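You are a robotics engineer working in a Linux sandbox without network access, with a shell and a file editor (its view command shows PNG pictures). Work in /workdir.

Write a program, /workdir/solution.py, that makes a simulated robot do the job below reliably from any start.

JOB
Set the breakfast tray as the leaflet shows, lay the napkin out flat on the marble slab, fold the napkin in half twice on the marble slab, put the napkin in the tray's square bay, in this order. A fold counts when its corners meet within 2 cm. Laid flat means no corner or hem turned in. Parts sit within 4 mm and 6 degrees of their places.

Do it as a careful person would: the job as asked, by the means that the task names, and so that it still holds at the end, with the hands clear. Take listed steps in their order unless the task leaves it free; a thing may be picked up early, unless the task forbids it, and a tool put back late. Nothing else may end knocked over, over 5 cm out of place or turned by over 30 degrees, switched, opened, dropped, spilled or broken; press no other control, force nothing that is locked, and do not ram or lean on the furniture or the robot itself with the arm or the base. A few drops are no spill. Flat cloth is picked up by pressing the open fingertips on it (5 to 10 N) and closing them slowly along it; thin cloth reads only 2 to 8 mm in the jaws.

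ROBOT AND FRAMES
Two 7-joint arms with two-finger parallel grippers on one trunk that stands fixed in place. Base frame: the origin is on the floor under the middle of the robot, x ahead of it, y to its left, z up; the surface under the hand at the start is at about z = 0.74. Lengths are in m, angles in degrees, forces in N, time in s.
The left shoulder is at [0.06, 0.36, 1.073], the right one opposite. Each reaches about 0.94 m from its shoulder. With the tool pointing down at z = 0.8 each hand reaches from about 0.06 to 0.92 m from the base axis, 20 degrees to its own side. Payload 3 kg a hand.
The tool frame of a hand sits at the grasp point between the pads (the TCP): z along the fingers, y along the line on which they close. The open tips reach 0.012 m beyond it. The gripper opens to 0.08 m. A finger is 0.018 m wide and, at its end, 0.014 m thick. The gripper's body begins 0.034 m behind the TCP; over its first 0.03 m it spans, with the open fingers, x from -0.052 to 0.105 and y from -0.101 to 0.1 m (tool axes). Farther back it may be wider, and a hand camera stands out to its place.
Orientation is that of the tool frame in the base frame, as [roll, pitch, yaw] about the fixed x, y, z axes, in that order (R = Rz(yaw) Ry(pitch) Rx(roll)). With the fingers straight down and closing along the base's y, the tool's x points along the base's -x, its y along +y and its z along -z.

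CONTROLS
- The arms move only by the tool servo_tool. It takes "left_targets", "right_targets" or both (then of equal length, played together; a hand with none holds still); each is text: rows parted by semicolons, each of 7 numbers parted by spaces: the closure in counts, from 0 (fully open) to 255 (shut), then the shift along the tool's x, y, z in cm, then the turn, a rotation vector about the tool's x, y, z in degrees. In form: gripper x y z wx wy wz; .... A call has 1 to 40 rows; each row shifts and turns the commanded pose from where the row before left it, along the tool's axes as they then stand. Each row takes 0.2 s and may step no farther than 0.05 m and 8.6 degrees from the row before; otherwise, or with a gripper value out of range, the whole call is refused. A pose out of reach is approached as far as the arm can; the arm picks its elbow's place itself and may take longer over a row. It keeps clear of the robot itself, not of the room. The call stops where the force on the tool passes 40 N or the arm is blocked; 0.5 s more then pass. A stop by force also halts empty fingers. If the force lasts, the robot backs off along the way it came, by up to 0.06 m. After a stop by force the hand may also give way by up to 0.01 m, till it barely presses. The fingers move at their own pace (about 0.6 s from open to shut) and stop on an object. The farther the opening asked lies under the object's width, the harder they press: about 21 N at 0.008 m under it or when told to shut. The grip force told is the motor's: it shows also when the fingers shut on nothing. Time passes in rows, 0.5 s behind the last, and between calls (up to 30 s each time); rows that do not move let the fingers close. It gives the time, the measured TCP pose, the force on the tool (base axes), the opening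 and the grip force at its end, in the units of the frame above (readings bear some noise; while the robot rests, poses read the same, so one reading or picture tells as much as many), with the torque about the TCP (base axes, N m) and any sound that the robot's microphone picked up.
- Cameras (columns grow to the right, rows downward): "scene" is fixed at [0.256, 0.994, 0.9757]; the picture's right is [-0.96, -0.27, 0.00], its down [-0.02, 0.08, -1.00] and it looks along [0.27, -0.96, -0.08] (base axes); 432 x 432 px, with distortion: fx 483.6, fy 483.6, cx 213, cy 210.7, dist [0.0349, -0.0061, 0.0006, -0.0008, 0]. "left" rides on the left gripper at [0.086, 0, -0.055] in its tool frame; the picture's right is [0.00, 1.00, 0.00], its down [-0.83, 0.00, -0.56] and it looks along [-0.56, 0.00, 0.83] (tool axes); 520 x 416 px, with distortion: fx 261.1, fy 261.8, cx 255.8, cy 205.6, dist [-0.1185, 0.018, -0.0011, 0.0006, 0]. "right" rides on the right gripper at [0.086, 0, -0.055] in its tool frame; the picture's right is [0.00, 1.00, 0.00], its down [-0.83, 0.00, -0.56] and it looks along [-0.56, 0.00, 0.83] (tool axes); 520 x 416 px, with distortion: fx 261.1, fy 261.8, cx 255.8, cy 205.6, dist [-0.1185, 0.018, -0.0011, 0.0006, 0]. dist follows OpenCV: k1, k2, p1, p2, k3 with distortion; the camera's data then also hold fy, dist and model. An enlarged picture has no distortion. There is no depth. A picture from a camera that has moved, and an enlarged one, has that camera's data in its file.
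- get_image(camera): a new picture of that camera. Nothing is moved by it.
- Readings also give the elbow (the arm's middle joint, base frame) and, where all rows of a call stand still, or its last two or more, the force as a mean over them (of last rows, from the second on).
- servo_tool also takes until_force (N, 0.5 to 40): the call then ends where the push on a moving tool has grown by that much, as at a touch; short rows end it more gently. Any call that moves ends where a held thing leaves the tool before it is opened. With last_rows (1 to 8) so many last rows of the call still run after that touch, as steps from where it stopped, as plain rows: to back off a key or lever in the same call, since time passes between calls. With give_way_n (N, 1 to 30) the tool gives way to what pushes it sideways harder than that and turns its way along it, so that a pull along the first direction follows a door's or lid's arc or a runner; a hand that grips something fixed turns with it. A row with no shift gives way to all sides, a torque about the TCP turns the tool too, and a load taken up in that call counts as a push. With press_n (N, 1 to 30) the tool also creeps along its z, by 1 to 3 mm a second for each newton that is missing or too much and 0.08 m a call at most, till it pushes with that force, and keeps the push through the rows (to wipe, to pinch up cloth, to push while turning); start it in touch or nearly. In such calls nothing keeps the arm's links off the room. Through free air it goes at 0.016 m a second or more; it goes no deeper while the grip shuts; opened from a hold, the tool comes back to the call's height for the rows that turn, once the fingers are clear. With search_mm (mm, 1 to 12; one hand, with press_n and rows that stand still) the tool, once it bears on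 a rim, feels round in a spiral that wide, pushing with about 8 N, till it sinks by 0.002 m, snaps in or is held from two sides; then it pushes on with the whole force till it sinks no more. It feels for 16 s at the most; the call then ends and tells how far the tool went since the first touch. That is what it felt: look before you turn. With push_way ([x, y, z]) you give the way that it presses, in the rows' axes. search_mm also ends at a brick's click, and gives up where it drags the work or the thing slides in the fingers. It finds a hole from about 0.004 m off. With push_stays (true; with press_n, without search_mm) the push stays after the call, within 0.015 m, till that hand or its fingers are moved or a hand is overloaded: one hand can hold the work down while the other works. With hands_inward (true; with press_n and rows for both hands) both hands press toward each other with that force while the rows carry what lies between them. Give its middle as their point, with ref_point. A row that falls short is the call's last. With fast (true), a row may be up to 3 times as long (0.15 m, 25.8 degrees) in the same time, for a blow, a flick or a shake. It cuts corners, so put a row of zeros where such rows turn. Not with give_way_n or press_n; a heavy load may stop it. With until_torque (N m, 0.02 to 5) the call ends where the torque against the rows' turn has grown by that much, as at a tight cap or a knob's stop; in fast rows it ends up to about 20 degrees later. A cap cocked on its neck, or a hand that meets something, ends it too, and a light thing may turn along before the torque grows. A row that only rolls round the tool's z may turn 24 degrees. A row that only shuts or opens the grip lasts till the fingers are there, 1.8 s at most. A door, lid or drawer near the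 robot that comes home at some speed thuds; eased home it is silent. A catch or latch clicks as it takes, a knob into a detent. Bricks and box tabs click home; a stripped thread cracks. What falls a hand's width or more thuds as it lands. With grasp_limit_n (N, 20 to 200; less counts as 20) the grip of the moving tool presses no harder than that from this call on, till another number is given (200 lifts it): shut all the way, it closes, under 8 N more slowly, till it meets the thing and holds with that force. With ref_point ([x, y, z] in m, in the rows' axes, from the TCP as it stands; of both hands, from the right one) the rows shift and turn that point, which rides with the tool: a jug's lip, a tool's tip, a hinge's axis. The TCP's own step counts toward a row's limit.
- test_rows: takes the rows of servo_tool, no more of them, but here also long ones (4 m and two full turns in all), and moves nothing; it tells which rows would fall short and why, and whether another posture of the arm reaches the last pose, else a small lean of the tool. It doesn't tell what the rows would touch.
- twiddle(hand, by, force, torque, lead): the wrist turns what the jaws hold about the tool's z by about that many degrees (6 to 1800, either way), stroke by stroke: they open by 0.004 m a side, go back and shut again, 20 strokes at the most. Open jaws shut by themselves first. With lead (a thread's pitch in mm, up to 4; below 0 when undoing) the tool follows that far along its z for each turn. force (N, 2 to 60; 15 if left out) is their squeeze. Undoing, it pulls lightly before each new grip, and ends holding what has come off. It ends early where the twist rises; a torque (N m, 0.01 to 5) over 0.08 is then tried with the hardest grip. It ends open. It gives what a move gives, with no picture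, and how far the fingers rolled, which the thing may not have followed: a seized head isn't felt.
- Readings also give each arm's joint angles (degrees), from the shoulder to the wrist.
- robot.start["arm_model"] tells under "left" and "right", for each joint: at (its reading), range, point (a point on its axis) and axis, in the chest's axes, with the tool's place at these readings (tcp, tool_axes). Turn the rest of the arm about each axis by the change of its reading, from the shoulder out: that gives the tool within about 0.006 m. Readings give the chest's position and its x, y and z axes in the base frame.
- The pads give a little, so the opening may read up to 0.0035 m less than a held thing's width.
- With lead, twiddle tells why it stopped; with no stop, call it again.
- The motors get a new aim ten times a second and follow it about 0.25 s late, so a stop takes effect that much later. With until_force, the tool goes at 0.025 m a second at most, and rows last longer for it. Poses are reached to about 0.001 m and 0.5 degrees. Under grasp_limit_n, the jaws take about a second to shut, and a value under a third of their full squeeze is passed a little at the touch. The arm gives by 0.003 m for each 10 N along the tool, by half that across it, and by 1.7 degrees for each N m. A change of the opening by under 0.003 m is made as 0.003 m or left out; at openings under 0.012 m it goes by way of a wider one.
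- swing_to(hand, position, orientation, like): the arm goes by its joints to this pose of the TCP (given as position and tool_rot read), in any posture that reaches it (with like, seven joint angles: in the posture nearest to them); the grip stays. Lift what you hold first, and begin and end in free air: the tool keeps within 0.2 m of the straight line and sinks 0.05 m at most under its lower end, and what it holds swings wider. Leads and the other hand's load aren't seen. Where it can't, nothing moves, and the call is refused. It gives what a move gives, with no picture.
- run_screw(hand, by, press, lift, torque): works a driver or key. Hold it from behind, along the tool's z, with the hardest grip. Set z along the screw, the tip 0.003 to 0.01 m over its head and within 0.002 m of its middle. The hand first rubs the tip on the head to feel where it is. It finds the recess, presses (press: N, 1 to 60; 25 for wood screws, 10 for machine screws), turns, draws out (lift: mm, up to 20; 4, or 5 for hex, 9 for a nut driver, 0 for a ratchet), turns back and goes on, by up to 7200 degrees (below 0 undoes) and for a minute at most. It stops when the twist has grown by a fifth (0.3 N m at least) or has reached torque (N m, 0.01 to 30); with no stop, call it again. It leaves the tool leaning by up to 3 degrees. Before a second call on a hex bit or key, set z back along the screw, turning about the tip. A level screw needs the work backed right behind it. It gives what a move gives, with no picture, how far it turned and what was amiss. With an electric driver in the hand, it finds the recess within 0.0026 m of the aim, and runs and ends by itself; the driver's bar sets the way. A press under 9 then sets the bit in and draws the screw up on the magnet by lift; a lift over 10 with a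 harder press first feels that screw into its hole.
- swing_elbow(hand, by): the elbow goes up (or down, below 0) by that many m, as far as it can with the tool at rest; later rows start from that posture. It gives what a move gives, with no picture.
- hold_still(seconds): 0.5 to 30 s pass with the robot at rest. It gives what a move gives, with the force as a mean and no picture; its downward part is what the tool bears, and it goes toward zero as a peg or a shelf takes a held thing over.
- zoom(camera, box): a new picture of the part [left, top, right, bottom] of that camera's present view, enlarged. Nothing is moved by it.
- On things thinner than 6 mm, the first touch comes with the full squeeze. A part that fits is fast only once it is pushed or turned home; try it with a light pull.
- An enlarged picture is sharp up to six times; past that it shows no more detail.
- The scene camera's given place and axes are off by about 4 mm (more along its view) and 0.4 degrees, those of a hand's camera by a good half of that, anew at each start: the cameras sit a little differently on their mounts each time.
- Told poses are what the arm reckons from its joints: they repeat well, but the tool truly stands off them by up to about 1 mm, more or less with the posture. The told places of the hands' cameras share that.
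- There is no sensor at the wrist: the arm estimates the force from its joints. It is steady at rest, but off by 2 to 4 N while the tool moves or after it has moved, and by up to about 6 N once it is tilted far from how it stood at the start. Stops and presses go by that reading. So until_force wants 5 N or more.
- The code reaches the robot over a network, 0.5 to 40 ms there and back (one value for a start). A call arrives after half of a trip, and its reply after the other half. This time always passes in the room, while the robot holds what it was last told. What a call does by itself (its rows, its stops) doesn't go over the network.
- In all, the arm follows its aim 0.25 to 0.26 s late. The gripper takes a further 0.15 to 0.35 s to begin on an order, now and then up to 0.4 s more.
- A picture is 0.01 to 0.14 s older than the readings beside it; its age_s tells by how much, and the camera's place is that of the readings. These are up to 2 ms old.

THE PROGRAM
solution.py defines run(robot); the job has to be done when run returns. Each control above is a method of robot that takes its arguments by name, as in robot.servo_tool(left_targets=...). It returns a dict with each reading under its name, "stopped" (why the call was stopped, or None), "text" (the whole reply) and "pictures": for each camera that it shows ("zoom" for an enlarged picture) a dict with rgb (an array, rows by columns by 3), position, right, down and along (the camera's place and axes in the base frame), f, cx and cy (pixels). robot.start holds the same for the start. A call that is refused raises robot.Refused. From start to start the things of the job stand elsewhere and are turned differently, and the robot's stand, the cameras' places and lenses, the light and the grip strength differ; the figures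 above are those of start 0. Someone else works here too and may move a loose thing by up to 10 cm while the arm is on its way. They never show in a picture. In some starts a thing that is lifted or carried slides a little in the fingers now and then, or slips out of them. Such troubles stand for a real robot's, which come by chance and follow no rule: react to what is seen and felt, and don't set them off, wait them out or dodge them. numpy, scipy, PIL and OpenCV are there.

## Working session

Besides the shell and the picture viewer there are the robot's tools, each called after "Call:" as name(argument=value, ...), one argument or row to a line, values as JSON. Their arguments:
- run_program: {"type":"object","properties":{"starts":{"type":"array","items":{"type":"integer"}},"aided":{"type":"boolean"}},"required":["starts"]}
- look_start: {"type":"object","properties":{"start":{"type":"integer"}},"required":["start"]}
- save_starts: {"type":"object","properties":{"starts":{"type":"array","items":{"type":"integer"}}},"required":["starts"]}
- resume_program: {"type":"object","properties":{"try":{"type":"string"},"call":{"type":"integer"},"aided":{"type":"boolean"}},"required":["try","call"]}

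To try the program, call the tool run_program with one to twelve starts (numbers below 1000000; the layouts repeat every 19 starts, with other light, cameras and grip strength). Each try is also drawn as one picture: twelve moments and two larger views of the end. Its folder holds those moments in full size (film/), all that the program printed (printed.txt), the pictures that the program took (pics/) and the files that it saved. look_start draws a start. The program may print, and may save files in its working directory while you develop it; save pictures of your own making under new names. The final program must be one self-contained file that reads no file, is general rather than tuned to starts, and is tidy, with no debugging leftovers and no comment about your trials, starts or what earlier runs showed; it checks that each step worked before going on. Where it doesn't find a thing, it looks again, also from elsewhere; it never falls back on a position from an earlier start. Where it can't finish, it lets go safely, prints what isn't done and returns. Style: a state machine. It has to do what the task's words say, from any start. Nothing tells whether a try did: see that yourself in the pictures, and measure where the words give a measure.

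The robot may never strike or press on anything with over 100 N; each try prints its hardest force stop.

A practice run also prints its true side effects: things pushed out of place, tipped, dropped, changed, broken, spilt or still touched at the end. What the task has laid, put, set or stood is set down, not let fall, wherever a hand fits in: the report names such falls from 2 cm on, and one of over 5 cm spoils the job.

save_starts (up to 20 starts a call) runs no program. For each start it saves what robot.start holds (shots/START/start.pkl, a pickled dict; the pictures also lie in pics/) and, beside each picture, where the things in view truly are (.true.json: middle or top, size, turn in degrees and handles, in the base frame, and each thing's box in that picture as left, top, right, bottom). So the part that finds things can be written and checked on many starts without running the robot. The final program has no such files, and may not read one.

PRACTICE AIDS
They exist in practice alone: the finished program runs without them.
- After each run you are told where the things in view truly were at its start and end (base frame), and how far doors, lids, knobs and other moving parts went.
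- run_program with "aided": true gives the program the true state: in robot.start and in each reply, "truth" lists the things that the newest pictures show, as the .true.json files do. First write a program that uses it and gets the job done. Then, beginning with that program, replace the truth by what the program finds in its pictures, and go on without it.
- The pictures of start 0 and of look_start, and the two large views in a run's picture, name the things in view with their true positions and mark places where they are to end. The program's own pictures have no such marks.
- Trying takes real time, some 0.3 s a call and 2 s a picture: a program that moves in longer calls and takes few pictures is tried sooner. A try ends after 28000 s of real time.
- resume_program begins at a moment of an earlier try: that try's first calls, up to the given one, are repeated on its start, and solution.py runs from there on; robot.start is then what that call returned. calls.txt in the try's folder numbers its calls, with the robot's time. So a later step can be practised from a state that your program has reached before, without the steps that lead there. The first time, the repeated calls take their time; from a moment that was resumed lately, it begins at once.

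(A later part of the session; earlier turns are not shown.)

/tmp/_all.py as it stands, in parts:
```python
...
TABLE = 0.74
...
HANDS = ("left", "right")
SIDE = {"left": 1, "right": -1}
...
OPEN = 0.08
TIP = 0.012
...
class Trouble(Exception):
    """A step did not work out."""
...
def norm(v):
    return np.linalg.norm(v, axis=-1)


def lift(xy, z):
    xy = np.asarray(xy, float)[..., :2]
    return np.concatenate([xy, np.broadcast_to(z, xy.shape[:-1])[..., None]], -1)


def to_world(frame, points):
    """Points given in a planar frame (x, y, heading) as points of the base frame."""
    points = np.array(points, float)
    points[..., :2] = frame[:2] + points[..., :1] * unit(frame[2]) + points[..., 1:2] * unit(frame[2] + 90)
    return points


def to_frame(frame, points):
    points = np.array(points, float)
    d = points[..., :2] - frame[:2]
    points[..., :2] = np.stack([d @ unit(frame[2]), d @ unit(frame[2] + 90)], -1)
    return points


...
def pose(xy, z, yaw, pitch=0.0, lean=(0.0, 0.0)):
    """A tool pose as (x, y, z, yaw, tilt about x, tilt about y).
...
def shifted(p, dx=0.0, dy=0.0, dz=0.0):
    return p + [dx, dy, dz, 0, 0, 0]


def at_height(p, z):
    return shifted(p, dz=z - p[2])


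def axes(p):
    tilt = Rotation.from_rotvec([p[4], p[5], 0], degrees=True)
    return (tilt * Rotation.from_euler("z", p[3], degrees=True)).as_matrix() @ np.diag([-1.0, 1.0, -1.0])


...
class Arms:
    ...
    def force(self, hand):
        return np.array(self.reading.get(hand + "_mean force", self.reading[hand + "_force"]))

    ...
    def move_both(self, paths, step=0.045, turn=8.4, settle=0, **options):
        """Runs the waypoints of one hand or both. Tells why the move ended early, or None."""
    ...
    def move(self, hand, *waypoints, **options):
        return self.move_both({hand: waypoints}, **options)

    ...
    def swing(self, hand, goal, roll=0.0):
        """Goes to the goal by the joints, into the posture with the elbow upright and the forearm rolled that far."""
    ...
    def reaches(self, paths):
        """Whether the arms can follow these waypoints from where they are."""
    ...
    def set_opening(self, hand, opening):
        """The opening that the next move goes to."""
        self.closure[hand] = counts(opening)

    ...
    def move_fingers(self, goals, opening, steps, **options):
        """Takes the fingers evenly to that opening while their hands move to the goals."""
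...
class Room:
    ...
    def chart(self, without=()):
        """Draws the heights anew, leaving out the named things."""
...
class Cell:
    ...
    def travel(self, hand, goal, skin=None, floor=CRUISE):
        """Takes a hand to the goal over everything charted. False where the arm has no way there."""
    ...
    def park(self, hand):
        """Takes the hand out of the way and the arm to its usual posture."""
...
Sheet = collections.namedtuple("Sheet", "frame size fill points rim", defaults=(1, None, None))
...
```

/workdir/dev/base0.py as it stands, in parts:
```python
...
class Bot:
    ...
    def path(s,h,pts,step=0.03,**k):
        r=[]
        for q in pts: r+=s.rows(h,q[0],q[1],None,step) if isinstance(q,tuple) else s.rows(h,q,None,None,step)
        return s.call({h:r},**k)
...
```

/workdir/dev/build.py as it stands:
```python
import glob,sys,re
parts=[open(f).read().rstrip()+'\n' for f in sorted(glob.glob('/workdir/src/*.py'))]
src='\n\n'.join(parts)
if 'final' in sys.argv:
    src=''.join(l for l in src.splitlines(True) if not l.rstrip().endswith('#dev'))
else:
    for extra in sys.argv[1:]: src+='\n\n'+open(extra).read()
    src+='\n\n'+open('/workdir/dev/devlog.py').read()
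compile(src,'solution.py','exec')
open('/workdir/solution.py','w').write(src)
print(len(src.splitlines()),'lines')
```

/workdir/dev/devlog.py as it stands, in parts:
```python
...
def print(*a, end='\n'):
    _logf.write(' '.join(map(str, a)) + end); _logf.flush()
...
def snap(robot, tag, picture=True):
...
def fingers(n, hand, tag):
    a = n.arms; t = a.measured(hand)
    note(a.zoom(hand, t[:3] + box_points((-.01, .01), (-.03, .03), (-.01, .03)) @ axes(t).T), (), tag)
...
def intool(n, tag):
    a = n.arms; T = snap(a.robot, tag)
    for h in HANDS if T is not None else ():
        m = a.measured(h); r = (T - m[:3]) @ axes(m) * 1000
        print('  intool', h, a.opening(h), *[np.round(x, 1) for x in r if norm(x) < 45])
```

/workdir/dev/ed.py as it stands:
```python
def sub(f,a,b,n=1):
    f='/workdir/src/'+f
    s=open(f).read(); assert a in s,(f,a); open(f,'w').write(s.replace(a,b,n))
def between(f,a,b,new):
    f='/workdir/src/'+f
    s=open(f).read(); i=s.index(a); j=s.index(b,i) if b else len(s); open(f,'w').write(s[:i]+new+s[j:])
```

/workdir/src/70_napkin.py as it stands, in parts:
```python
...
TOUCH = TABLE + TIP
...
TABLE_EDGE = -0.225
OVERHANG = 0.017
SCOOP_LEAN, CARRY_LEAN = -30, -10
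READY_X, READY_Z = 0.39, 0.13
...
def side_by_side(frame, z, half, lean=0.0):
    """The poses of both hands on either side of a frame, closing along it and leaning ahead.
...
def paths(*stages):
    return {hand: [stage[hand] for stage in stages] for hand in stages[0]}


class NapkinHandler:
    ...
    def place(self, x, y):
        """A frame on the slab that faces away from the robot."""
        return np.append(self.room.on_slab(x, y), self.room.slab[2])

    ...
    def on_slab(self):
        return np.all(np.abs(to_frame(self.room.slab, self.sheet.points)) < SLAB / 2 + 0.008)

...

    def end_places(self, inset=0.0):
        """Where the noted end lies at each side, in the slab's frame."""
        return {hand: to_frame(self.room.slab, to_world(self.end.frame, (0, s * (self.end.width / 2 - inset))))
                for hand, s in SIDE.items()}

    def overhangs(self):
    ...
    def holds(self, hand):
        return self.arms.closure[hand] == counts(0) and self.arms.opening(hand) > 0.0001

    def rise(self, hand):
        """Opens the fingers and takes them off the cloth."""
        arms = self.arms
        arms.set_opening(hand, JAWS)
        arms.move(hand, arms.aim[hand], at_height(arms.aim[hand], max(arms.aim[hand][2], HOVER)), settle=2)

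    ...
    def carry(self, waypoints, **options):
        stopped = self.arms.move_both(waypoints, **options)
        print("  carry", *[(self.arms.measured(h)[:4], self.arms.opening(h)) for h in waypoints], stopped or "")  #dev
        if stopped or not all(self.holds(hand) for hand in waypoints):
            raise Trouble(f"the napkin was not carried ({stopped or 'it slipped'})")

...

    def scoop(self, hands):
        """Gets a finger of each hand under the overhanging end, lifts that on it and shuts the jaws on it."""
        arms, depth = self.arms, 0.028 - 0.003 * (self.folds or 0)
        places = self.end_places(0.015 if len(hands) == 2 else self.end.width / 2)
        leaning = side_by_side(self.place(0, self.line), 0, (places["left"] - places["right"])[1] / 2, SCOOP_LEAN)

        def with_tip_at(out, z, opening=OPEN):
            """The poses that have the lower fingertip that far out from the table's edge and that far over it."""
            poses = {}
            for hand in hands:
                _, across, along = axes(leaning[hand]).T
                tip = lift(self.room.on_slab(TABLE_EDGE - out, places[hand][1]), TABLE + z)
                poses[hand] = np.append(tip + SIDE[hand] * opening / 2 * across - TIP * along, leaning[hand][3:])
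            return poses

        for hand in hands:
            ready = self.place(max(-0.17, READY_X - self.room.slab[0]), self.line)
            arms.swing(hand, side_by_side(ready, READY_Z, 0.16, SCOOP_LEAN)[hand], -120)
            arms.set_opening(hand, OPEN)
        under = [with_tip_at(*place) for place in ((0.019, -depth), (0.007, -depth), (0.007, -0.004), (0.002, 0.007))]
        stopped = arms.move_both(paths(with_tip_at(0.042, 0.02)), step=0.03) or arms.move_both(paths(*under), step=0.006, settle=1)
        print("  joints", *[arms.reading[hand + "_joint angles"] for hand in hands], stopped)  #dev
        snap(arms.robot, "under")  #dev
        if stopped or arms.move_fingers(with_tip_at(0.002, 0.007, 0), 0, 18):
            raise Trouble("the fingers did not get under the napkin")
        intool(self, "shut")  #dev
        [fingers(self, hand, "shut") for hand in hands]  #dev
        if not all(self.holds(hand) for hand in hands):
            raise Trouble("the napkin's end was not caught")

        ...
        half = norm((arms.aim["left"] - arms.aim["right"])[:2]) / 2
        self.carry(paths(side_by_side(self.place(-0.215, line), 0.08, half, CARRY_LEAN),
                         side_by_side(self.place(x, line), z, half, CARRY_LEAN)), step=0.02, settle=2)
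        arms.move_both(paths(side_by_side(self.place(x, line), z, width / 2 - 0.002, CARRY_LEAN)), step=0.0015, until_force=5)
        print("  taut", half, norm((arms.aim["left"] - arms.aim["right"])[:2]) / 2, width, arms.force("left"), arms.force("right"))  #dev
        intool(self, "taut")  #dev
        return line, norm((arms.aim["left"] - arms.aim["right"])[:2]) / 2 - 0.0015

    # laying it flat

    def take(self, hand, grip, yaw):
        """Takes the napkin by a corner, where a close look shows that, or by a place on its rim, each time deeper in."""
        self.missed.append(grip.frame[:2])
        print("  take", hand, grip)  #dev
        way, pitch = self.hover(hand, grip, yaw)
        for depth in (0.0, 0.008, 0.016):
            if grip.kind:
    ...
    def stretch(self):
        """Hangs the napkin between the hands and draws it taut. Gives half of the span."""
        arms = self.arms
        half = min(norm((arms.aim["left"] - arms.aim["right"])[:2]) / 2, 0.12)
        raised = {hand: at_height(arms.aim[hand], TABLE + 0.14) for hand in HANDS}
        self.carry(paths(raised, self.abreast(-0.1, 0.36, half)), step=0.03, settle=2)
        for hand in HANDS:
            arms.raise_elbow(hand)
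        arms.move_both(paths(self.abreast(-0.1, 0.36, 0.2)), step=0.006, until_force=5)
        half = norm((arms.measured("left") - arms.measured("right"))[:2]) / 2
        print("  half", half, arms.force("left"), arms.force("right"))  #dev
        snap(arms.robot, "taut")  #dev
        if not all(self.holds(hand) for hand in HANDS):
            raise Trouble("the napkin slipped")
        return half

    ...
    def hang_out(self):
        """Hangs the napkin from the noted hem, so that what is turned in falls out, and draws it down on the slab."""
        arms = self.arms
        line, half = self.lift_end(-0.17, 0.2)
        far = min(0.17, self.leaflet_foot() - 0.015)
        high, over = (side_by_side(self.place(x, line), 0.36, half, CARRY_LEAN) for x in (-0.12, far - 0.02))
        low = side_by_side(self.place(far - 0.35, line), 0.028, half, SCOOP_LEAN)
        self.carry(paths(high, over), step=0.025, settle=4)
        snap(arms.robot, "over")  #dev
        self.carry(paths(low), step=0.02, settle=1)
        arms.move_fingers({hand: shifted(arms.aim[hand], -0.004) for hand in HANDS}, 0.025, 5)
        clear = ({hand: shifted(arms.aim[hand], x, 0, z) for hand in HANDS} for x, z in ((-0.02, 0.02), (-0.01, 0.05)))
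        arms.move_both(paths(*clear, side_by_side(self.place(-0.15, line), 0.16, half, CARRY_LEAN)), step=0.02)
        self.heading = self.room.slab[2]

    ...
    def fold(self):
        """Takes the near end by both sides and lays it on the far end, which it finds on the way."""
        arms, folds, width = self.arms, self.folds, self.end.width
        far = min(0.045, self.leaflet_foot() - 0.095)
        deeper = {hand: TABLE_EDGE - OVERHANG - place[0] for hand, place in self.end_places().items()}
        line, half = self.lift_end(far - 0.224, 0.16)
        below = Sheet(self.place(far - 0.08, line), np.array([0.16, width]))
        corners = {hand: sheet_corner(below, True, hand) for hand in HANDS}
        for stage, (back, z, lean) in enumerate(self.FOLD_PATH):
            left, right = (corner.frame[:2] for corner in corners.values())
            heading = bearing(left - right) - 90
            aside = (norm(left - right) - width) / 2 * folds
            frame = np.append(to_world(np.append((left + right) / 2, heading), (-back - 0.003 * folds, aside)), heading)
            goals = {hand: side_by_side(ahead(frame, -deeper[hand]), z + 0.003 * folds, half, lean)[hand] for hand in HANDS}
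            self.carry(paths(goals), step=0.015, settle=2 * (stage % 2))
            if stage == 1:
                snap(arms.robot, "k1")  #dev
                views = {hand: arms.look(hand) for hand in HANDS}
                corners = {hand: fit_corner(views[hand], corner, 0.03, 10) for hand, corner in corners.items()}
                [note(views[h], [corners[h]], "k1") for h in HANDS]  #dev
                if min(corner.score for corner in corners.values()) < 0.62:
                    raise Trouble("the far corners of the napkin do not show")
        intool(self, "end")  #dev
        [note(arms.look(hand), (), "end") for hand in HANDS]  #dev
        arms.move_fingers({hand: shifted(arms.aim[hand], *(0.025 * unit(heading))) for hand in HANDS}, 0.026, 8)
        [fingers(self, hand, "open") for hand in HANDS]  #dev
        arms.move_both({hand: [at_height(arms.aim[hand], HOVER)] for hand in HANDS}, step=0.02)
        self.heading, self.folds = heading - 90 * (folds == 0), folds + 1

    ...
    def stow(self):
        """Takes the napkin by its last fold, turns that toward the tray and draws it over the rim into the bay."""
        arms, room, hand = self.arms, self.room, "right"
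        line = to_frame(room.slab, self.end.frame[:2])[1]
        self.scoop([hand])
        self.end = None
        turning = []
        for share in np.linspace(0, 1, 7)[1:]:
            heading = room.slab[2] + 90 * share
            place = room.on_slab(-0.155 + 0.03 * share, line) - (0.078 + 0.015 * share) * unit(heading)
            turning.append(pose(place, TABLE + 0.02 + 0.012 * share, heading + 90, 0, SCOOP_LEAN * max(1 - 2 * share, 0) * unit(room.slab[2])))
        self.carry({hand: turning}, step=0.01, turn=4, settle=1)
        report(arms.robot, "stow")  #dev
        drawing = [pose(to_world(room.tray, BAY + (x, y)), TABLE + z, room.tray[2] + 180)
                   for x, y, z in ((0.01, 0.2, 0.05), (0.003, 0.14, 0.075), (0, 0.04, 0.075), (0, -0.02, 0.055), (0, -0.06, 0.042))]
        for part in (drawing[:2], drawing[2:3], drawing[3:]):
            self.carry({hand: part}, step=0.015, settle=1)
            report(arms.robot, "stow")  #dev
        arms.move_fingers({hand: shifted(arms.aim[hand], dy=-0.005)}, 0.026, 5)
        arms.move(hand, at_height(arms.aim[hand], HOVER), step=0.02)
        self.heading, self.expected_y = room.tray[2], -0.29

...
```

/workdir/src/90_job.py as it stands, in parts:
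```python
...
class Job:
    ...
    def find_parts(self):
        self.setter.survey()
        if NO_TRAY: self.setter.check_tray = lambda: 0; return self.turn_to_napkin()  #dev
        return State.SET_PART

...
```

```bash
cd /workdir && cp -r src old/src_2130 && cat > dev/notray.py <<'E'
NO_TRAY = True
def sweep(job):
    room, arms, cell = job.room, job.arms, job.cell
    parts = {n: f for n, (f, _) in room.parts.items() if to_frame(room.slab, f)[1] < .30 and n != 'egg rest'}
    room.parts = {}; room.chart(); cell.park('right')
    for n, f in sorted(parts.items(), key=lambda kv: kv[1][0]):
        arms.set_opening('left', .02)
        start = pose((f[0], f[1] - .045), TOUCH + .009, -90, 20, (-12 if f[0] > .7 else 0, 0))
        try:
            if cell.travel('left', at_height(start, TABLE + .13)):
                arms.move('left', start, step=.03, until_force=15)
                arms.move('left', shifted(start, dy=room.slab[1] + .35 - f[1]), step=.015)
                arms.move('left', at_height(arms.aim['left'], TABLE + .13))
        except Trouble as t: print('sweep', t)
E
python3 - <<'E'
import sys; sys.path.insert(0,'dev')
from ed import *
f='src/90_job.py'
sub(f,"if NO_TRAY: self.setter.check_tray = lambda: 0; return","if NO_TRAY: sweep(self); self.setter.check_tray = lambda: 0; return")
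f='src/70_napkin.py'
between(f,"    def scoop(self, hands):","    # laying it flat",'''    def under_end(self, hands, lean, out, z, opening=OPEN):
        """The poses at the noted end that have the lower fingertips that far out from the table's edge and that far over it."""
        places = self.end_places(*((0.022, 0.012) if self.folds == 1 else (0.016 if len(hands) == 2 else self.end.width / 2,) * 2))
        leaning = side_by_side(self.place(0, self.line), 0, (places["left"] - places["right"])[1] / 2, lean)
        poses = {}
        for hand in hands:
            _, across, along = axes(leaning[hand]).T
            tip = lift(self.room.on_slab(TABLE_EDGE - out, places[hand][1]), TABLE + z)
            poses[hand] = np.append(tip + SIDE[hand] * opening / 2 * across - TIP * along, leaning[hand][3:])
        return poses

    def scoop(self, hands):
        """Gets a finger of each hand under the overhanging end, lifts that on it and shuts the jaws on it."""
        arms, folds = self.arms, self.folds or 0
        depth, height = 0.028 - 0.003 * folds, 0.007 + 0.005 * folds
        way = ((0.042, 0.02), (0.019, -depth), (0.007, -depth), (0.007, -0.004), (0.002, height))
        for hand in hands:
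            ready = self.place(max(-0.17, READY_X - self.room.slab[0]), self.line)
            arms.swing(hand, side_by_side(ready, READY_Z, 0.16, SCOOP_LEANS[0])[hand], -120)
            arms.set_opening(hand, OPEN)
        for lean in SCOOP_LEANS:
            stages = [self.under_end(hands, lean, *place) for place in way]
            if arms.reaches(paths(stages[0], self.under_end(hands, lean, 0.024, -depth - 0.005))):
                break
        stopped = arms.move_both(paths(stages[0]), step=0.03) or arms.move_both(paths(*stages[1:]), step=0.006, settle=1)
        print("  joints", lean, *[arms.reading[hand + "_joint angles"] for hand in hands], stopped)  #dev
        snap(arms.robot, "under")  #dev
        if stopped or arms.move_fingers(self.under_end(hands, lean, *way[-1], 0), 0, 18):
            raise Trouble("the fingers did not get under the napkin")
        intool(self, "shut")  #dev
        [fingers(self, hand, "shut") for hand in hands]  #dev
        if not all(self.holds(hand) for hand in hands):
            raise Trouble("the napkin's end was not caught")

    def lift_end(self, x, z):
        """Lifts the noted end by both sides to that place and draws it taut.

        Gives the line between the hands, how far left of the end's middle that is, and half of their span.
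        """
        arms, end = self.arms, self.end
        self.scoop(("right", "left"))
        self.end, self.folds = None, None
        middle, half = (arms.aim["left"] + arms.aim["right"])[:2] / 2, self.half_span()
        line, aside = to_frame(self.room.slab, middle)[1], to_frame(end.frame, middle)[1]
        self.carry(paths(side_by_side(self.place(-0.215, line), 0.08, half, CARRY_LEAN),
                         side_by_side(self.place(x, line), z, half, CARRY_LEAN)), step=0.02, settle=2)
        arms.move_both(paths(side_by_side(self.place(x, line), z, half + 0.013, CARRY_LEAN)), step=0.0015, until_force=5)
        print("  taut", half, self.half_span(), end.width, aside, arms.force("left"), arms.force("right"))  #dev
        intool(self, "taut")  #dev
        return line, aside, self.half_span() - 0.0015

''')
sub(f,"SCOOP_LEAN, CARRY_LEAN = -30, -10","SCOOP_LEANS, CARRY_LEAN = (-30, -25, -20), -10")
sub(f,'''    def end_places(self, inset=0.0):
        """Where the noted end lies at each side, in the slab's frame."""
        return {hand: to_frame(self.room.slab, to_world(self.end.frame, (0, s * (self.end.width / 2 - inset))))
                for hand, s in SIDE.items()}
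''','''    def end_places(self, *insets):
        """Where the noted end lies in the slab's frame, that far in from its left and its right side."""
        return {hand: to_frame(self.room.slab, to_world(self.end.frame, (0, SIDE[hand] * (self.end.width / 2 - inset))))
                for hand, inset in zip(HANDS, insets or (0, 0))}
''')
sub(f,'''    def rise(self, hand):''','''    def half_span(self):
        return norm((self.arms.aim["left"] - self.arms.aim["right"])[:2]) / 2

    def rise(self, hand):''')
sub(f,'''half = min(norm((arms.aim["left"] - arms.aim["right"])[:2]) / 2, 0.12)''','''half = min(self.half_span(), 0.12)''')
sub(f,"line, half = self.lift_end(-0.17, 0.2)","line, _, half = self.lift_end(-0.17, 0.2)")
sub(f,"0.028, half, SCOOP_LEAN)","0.028, half, SCOOP_LEANS[0])")
sub(f,"line, half = self.lift_end(far - 0.224, 0.16)\n        below = Sheet(self.place(far - 0.08, line)","line, aside, half = self.lift_end(far - 0.224, 0.16)\n        below = Sheet(self.place(far - 0.08, line - aside)")
sub(f,'''            aside = (norm(left - right) - width) / 2 * folds
            frame = np.append(to_world(np.append((left + right) / 2, heading), (-back - 0.003 * folds, aside)), heading)
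''','''            shift = (-back - 0.004 * (folds == 0), aside - (norm(left - right) - width) / 2 * folds)
            frame = np.append(to_world(np.append((left + right) / 2, heading), shift), heading)
''')
sub(f,"SCOOP_LEAN * max(","SCOOP_LEANS[0] * max(")
sub(f,"(0, -0.02, 0.055), (0, -0.06, 0.042))","(0, -0.01, 0.055), (0, -0.043, 0.042))")
E
grep -n "aside" src/70_napkin.py; python3 dev/build.py dev/notray.py && python3 dev/lint.py
```

```text
385:                aside = abs((middle - left.frame[:2]) @ unit(bearing(across) + 90))
386:                through_middle = max(norm(across) - 0.25, 0) * max(0.05 - aside, 0)
526:            aside = (norm(left - right) - width) / 2 * folds
527:            frame = np.append(to_world(np.append((left + right) / 2, heading), (-back - 0.003 * folds, aside)), heading)
2304 lines
undefined {'VARIANTS'}
unused {'__init__', '_N', 'sweep'}
attrs set()Traceback (most recent call last):
  File "<stdin>", line 4, in <module>
  File "/workdir/dev/ed.py", line 3, in sub
    s=open(f).read(); assert a in s,(f,a); open(f,'w').write(s.replace(a,b,n))
      ~~~~^^^
FileNotFoundError: [Errno 2] No such file or directory: '/workdir/src/src/90_job.py'
```

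```bash
cd /workdir && python3 - <<'E'
import sys; sys.path.insert(0,'dev')
from ed import *
f='90_job.py'
sub(f,"if NO_TRAY: self.setter.check_tray = lambda: 0; return","if NO_TRAY: sweep(self); self.setter.check_tray = lambda: 0; return")
f='70_napkin.py'
between(f,"    def scoop(self, hands):","    # laying it flat",'''    def under_end(self, hands, lean, out, z, opening=OPEN):
        """The poses at the noted end that have the lower fingertips that far out from the table's edge and that far over it."""
        places = self.end_places(*((0.022, 0.012) if self.folds == 1 else (0.016 if len(hands) == 2 else self.end.width / 2,) * 2))
        leaning = side_by_side(self.place(0, self.line), 0, (places["left"] - places["right"])[1] / 2, lean)
        poses = {}
        for hand in hands:
            _, across, along = axes(leaning[hand]).T
            tip = lift(self.room.on_slab(TABLE_EDGE - out, places[hand][1]), TABLE + z)
            poses[hand] = np.append(tip + SIDE[hand] * opening / 2 * across - TIP * along, leaning[hand][3:])
        return poses

    def scoop(self, hands):
        """Gets a finger of each hand under the overhanging end, lifts that on it and shuts the jaws on it."""
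        arms, folds = self.arms, self.folds or 0
        depth, height = 0.028 - 0.003 * folds, 0.007 + 0.005 * folds
        way = ((0.042, 0.02), (0.019, -depth), (0.007, -depth), (0.007, -0.004), (0.002, height))
        for hand in hands:
            ready = self.place(max(-0.17, READY_X - self.room.slab[0]), self.line)
            arms.swing(hand, side_by_side(ready, READY_Z, 0.16, SCOOP_LEANS[0])[hand], -120)
            arms.set_opening(hand, OPEN)
        for lean in SCOOP_LEANS:
            stages = [self.under_end(hands, lean, *place) for place in way]
            if arms.reaches(paths(stages[0], self.under_end(hands, lean, 0.024, -depth - 0.005))):
                break
        stopped = arms.move_both(paths(stages[0]), step=0.03) or arms.move_both(paths(*stages[1:]), step=0.006, settle=1)
        print("  joints", lean, *[arms.reading[hand + "_joint angles"] for hand in hands], stopped)  #dev
        snap(arms.robot, "under")  #dev
        if stopped or arms.move_fingers(self.under_end(hands, lean, *way[-1], 0), 0, 18):
            raise Trouble("the fingers did not get under the napkin")
        intool(self, "shut")  #dev
        [fingers(self, hand, "shut") for hand in hands]  #dev
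        if not all(self.holds(hand) for hand in hands):
            raise Trouble("the napkin's end was not caught")

    def lift_end(self, x, z):
        """Lifts the noted end by both sides to that place and draws it taut.

        Gives the line between the hands, how far left of the end's middle that is, and half of their span.
        """
        arms, end = self.arms, self.end
        self.scoop(("right", "left"))
        self.end, self.folds = None, None
        middle, half = (arms.aim["left"] + arms.aim["right"])[:2] / 2, self.half_span()
        line, aside = to_frame(self.room.slab, middle)[1], to_frame(end.frame, middle)[1]
        self.carry(paths(side_by_side(self.place(-0.215, line), 0.08, half, CARRY_LEAN),
                         side_by_side(self.place(x, line), z, half, CARRY_LEAN)), step=0.02, settle=2)
        arms.move_both(paths(side_by_side(self.place(x, line), z, half + 0.013, CARRY_LEAN)), step=0.0015, until_force=5)
        print("  taut", half, self.half_span(), end.width, aside, arms.force("left"), arms.force("right"))  #dev
        intool(self, "taut")  #dev
        return line, aside, self.half_span() - 0.0015

''')
sub(f,"SCOOP_LEAN, CARRY_LEAN = -30, -10","SCOOP_LEANS, CARRY_LEAN = (-30, -25, -20), -10")
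sub(f,'''    def end_places(self, inset=0.0):
        """Where the noted end lies at each side, in the slab's frame."""
        return {hand: to_frame(self.room.slab, to_world(self.end.frame, (0, s * (self.end.width / 2 - inset))))
                for hand, s in SIDE.items()}
''','''    def end_places(self, *insets):
        """Where the noted end lies in the slab's frame, that far in from its left and its right side."""
        return {hand: to_frame(self.room.slab, to_world(self.end.frame, (0, SIDE[hand] * (self.end.width / 2 - inset))))
                for hand, inset in zip(HANDS, insets or (0, 0))}
''')
sub(f,'''    def rise(self, hand):''','''    def half_span(self):
        return norm((self.arms.aim["left"] - self.arms.aim["right"])[:2]) / 2

    def rise(self, hand):''')
sub(f,'''half = min(norm((arms.aim["left"] - arms.aim["right"])[:2]) / 2, 0.12)''','''half = min(self.half_span(), 0.12)''')
sub(f,"line, half = self.lift_end(-0.17, 0.2)","line, _, half = self.lift_end(-0.17, 0.2)")
sub(f,"0.028, half, SCOOP_LEAN)","0.028, half, SCOOP_LEANS[0])")
sub(f,"line, half = self.lift_end(far - 0.224, 0.16)\n        below = Sheet(self.place(far - 0.08, line)","line, aside, half = self.lift_end(far - 0.224, 0.16)\n        below = Sheet(self.place(far - 0.08, line - aside)")
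sub(f,'''            aside = (norm(left - right) - width) / 2 * folds
            frame = np.append(to_world(np.append((left + right) / 2, heading), (-back - 0.003 * folds, aside)), heading)
''','''            shift = (-back - 0.004 * (folds == 0), aside + (norm(left - right) - width) / 2 * folds)
            frame = np.append(to_world(np.append((left + right) / 2, heading), shift), heading)
''')
sub(f,"SCOOP_LEAN * max(","SCOOP_LEANS[0] * max(")
sub(f,"(0, -0.02, 0.055), (0, -0.06, 0.042))","(0, -0.01, 0.055), (0, -0.043, 0.042))")
E
grep -n "aside" src/70_napkin.py | cut -c1-150; python3 dev/build.py dev/notray.py && python3 dev/lint.py
```

```text
363:        line, aside = to_frame(self.room.slab, middle)[1], to_frame(end.frame, middle)[1]
367:        print("  taut", half, self.half_span(), end.width, aside, arms.force("left"), arms.force("right"))  #dev
369:        return line, aside, self.half_span() - 0.0015
396:                aside = abs((middle - left.frame[:2]) @ unit(bearing(across) + 90))
397:                through_middle = max(norm(across) - 0.25, 0) * max(0.05 - aside, 0)
531:        line, aside, half = self.lift_end(far - 0.224, 0.16)
532:        below = Sheet(self.place(far - 0.08, line - aside), np.array([0.16, width]))
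537:            shift = (-back - 0.004 * (folds == 0), aside + (norm(left - right) - width) / 2 * folds)
2315 lines
undefined {'VARIANTS'}
unused {'__init__', '_N'}
attrs set()
```

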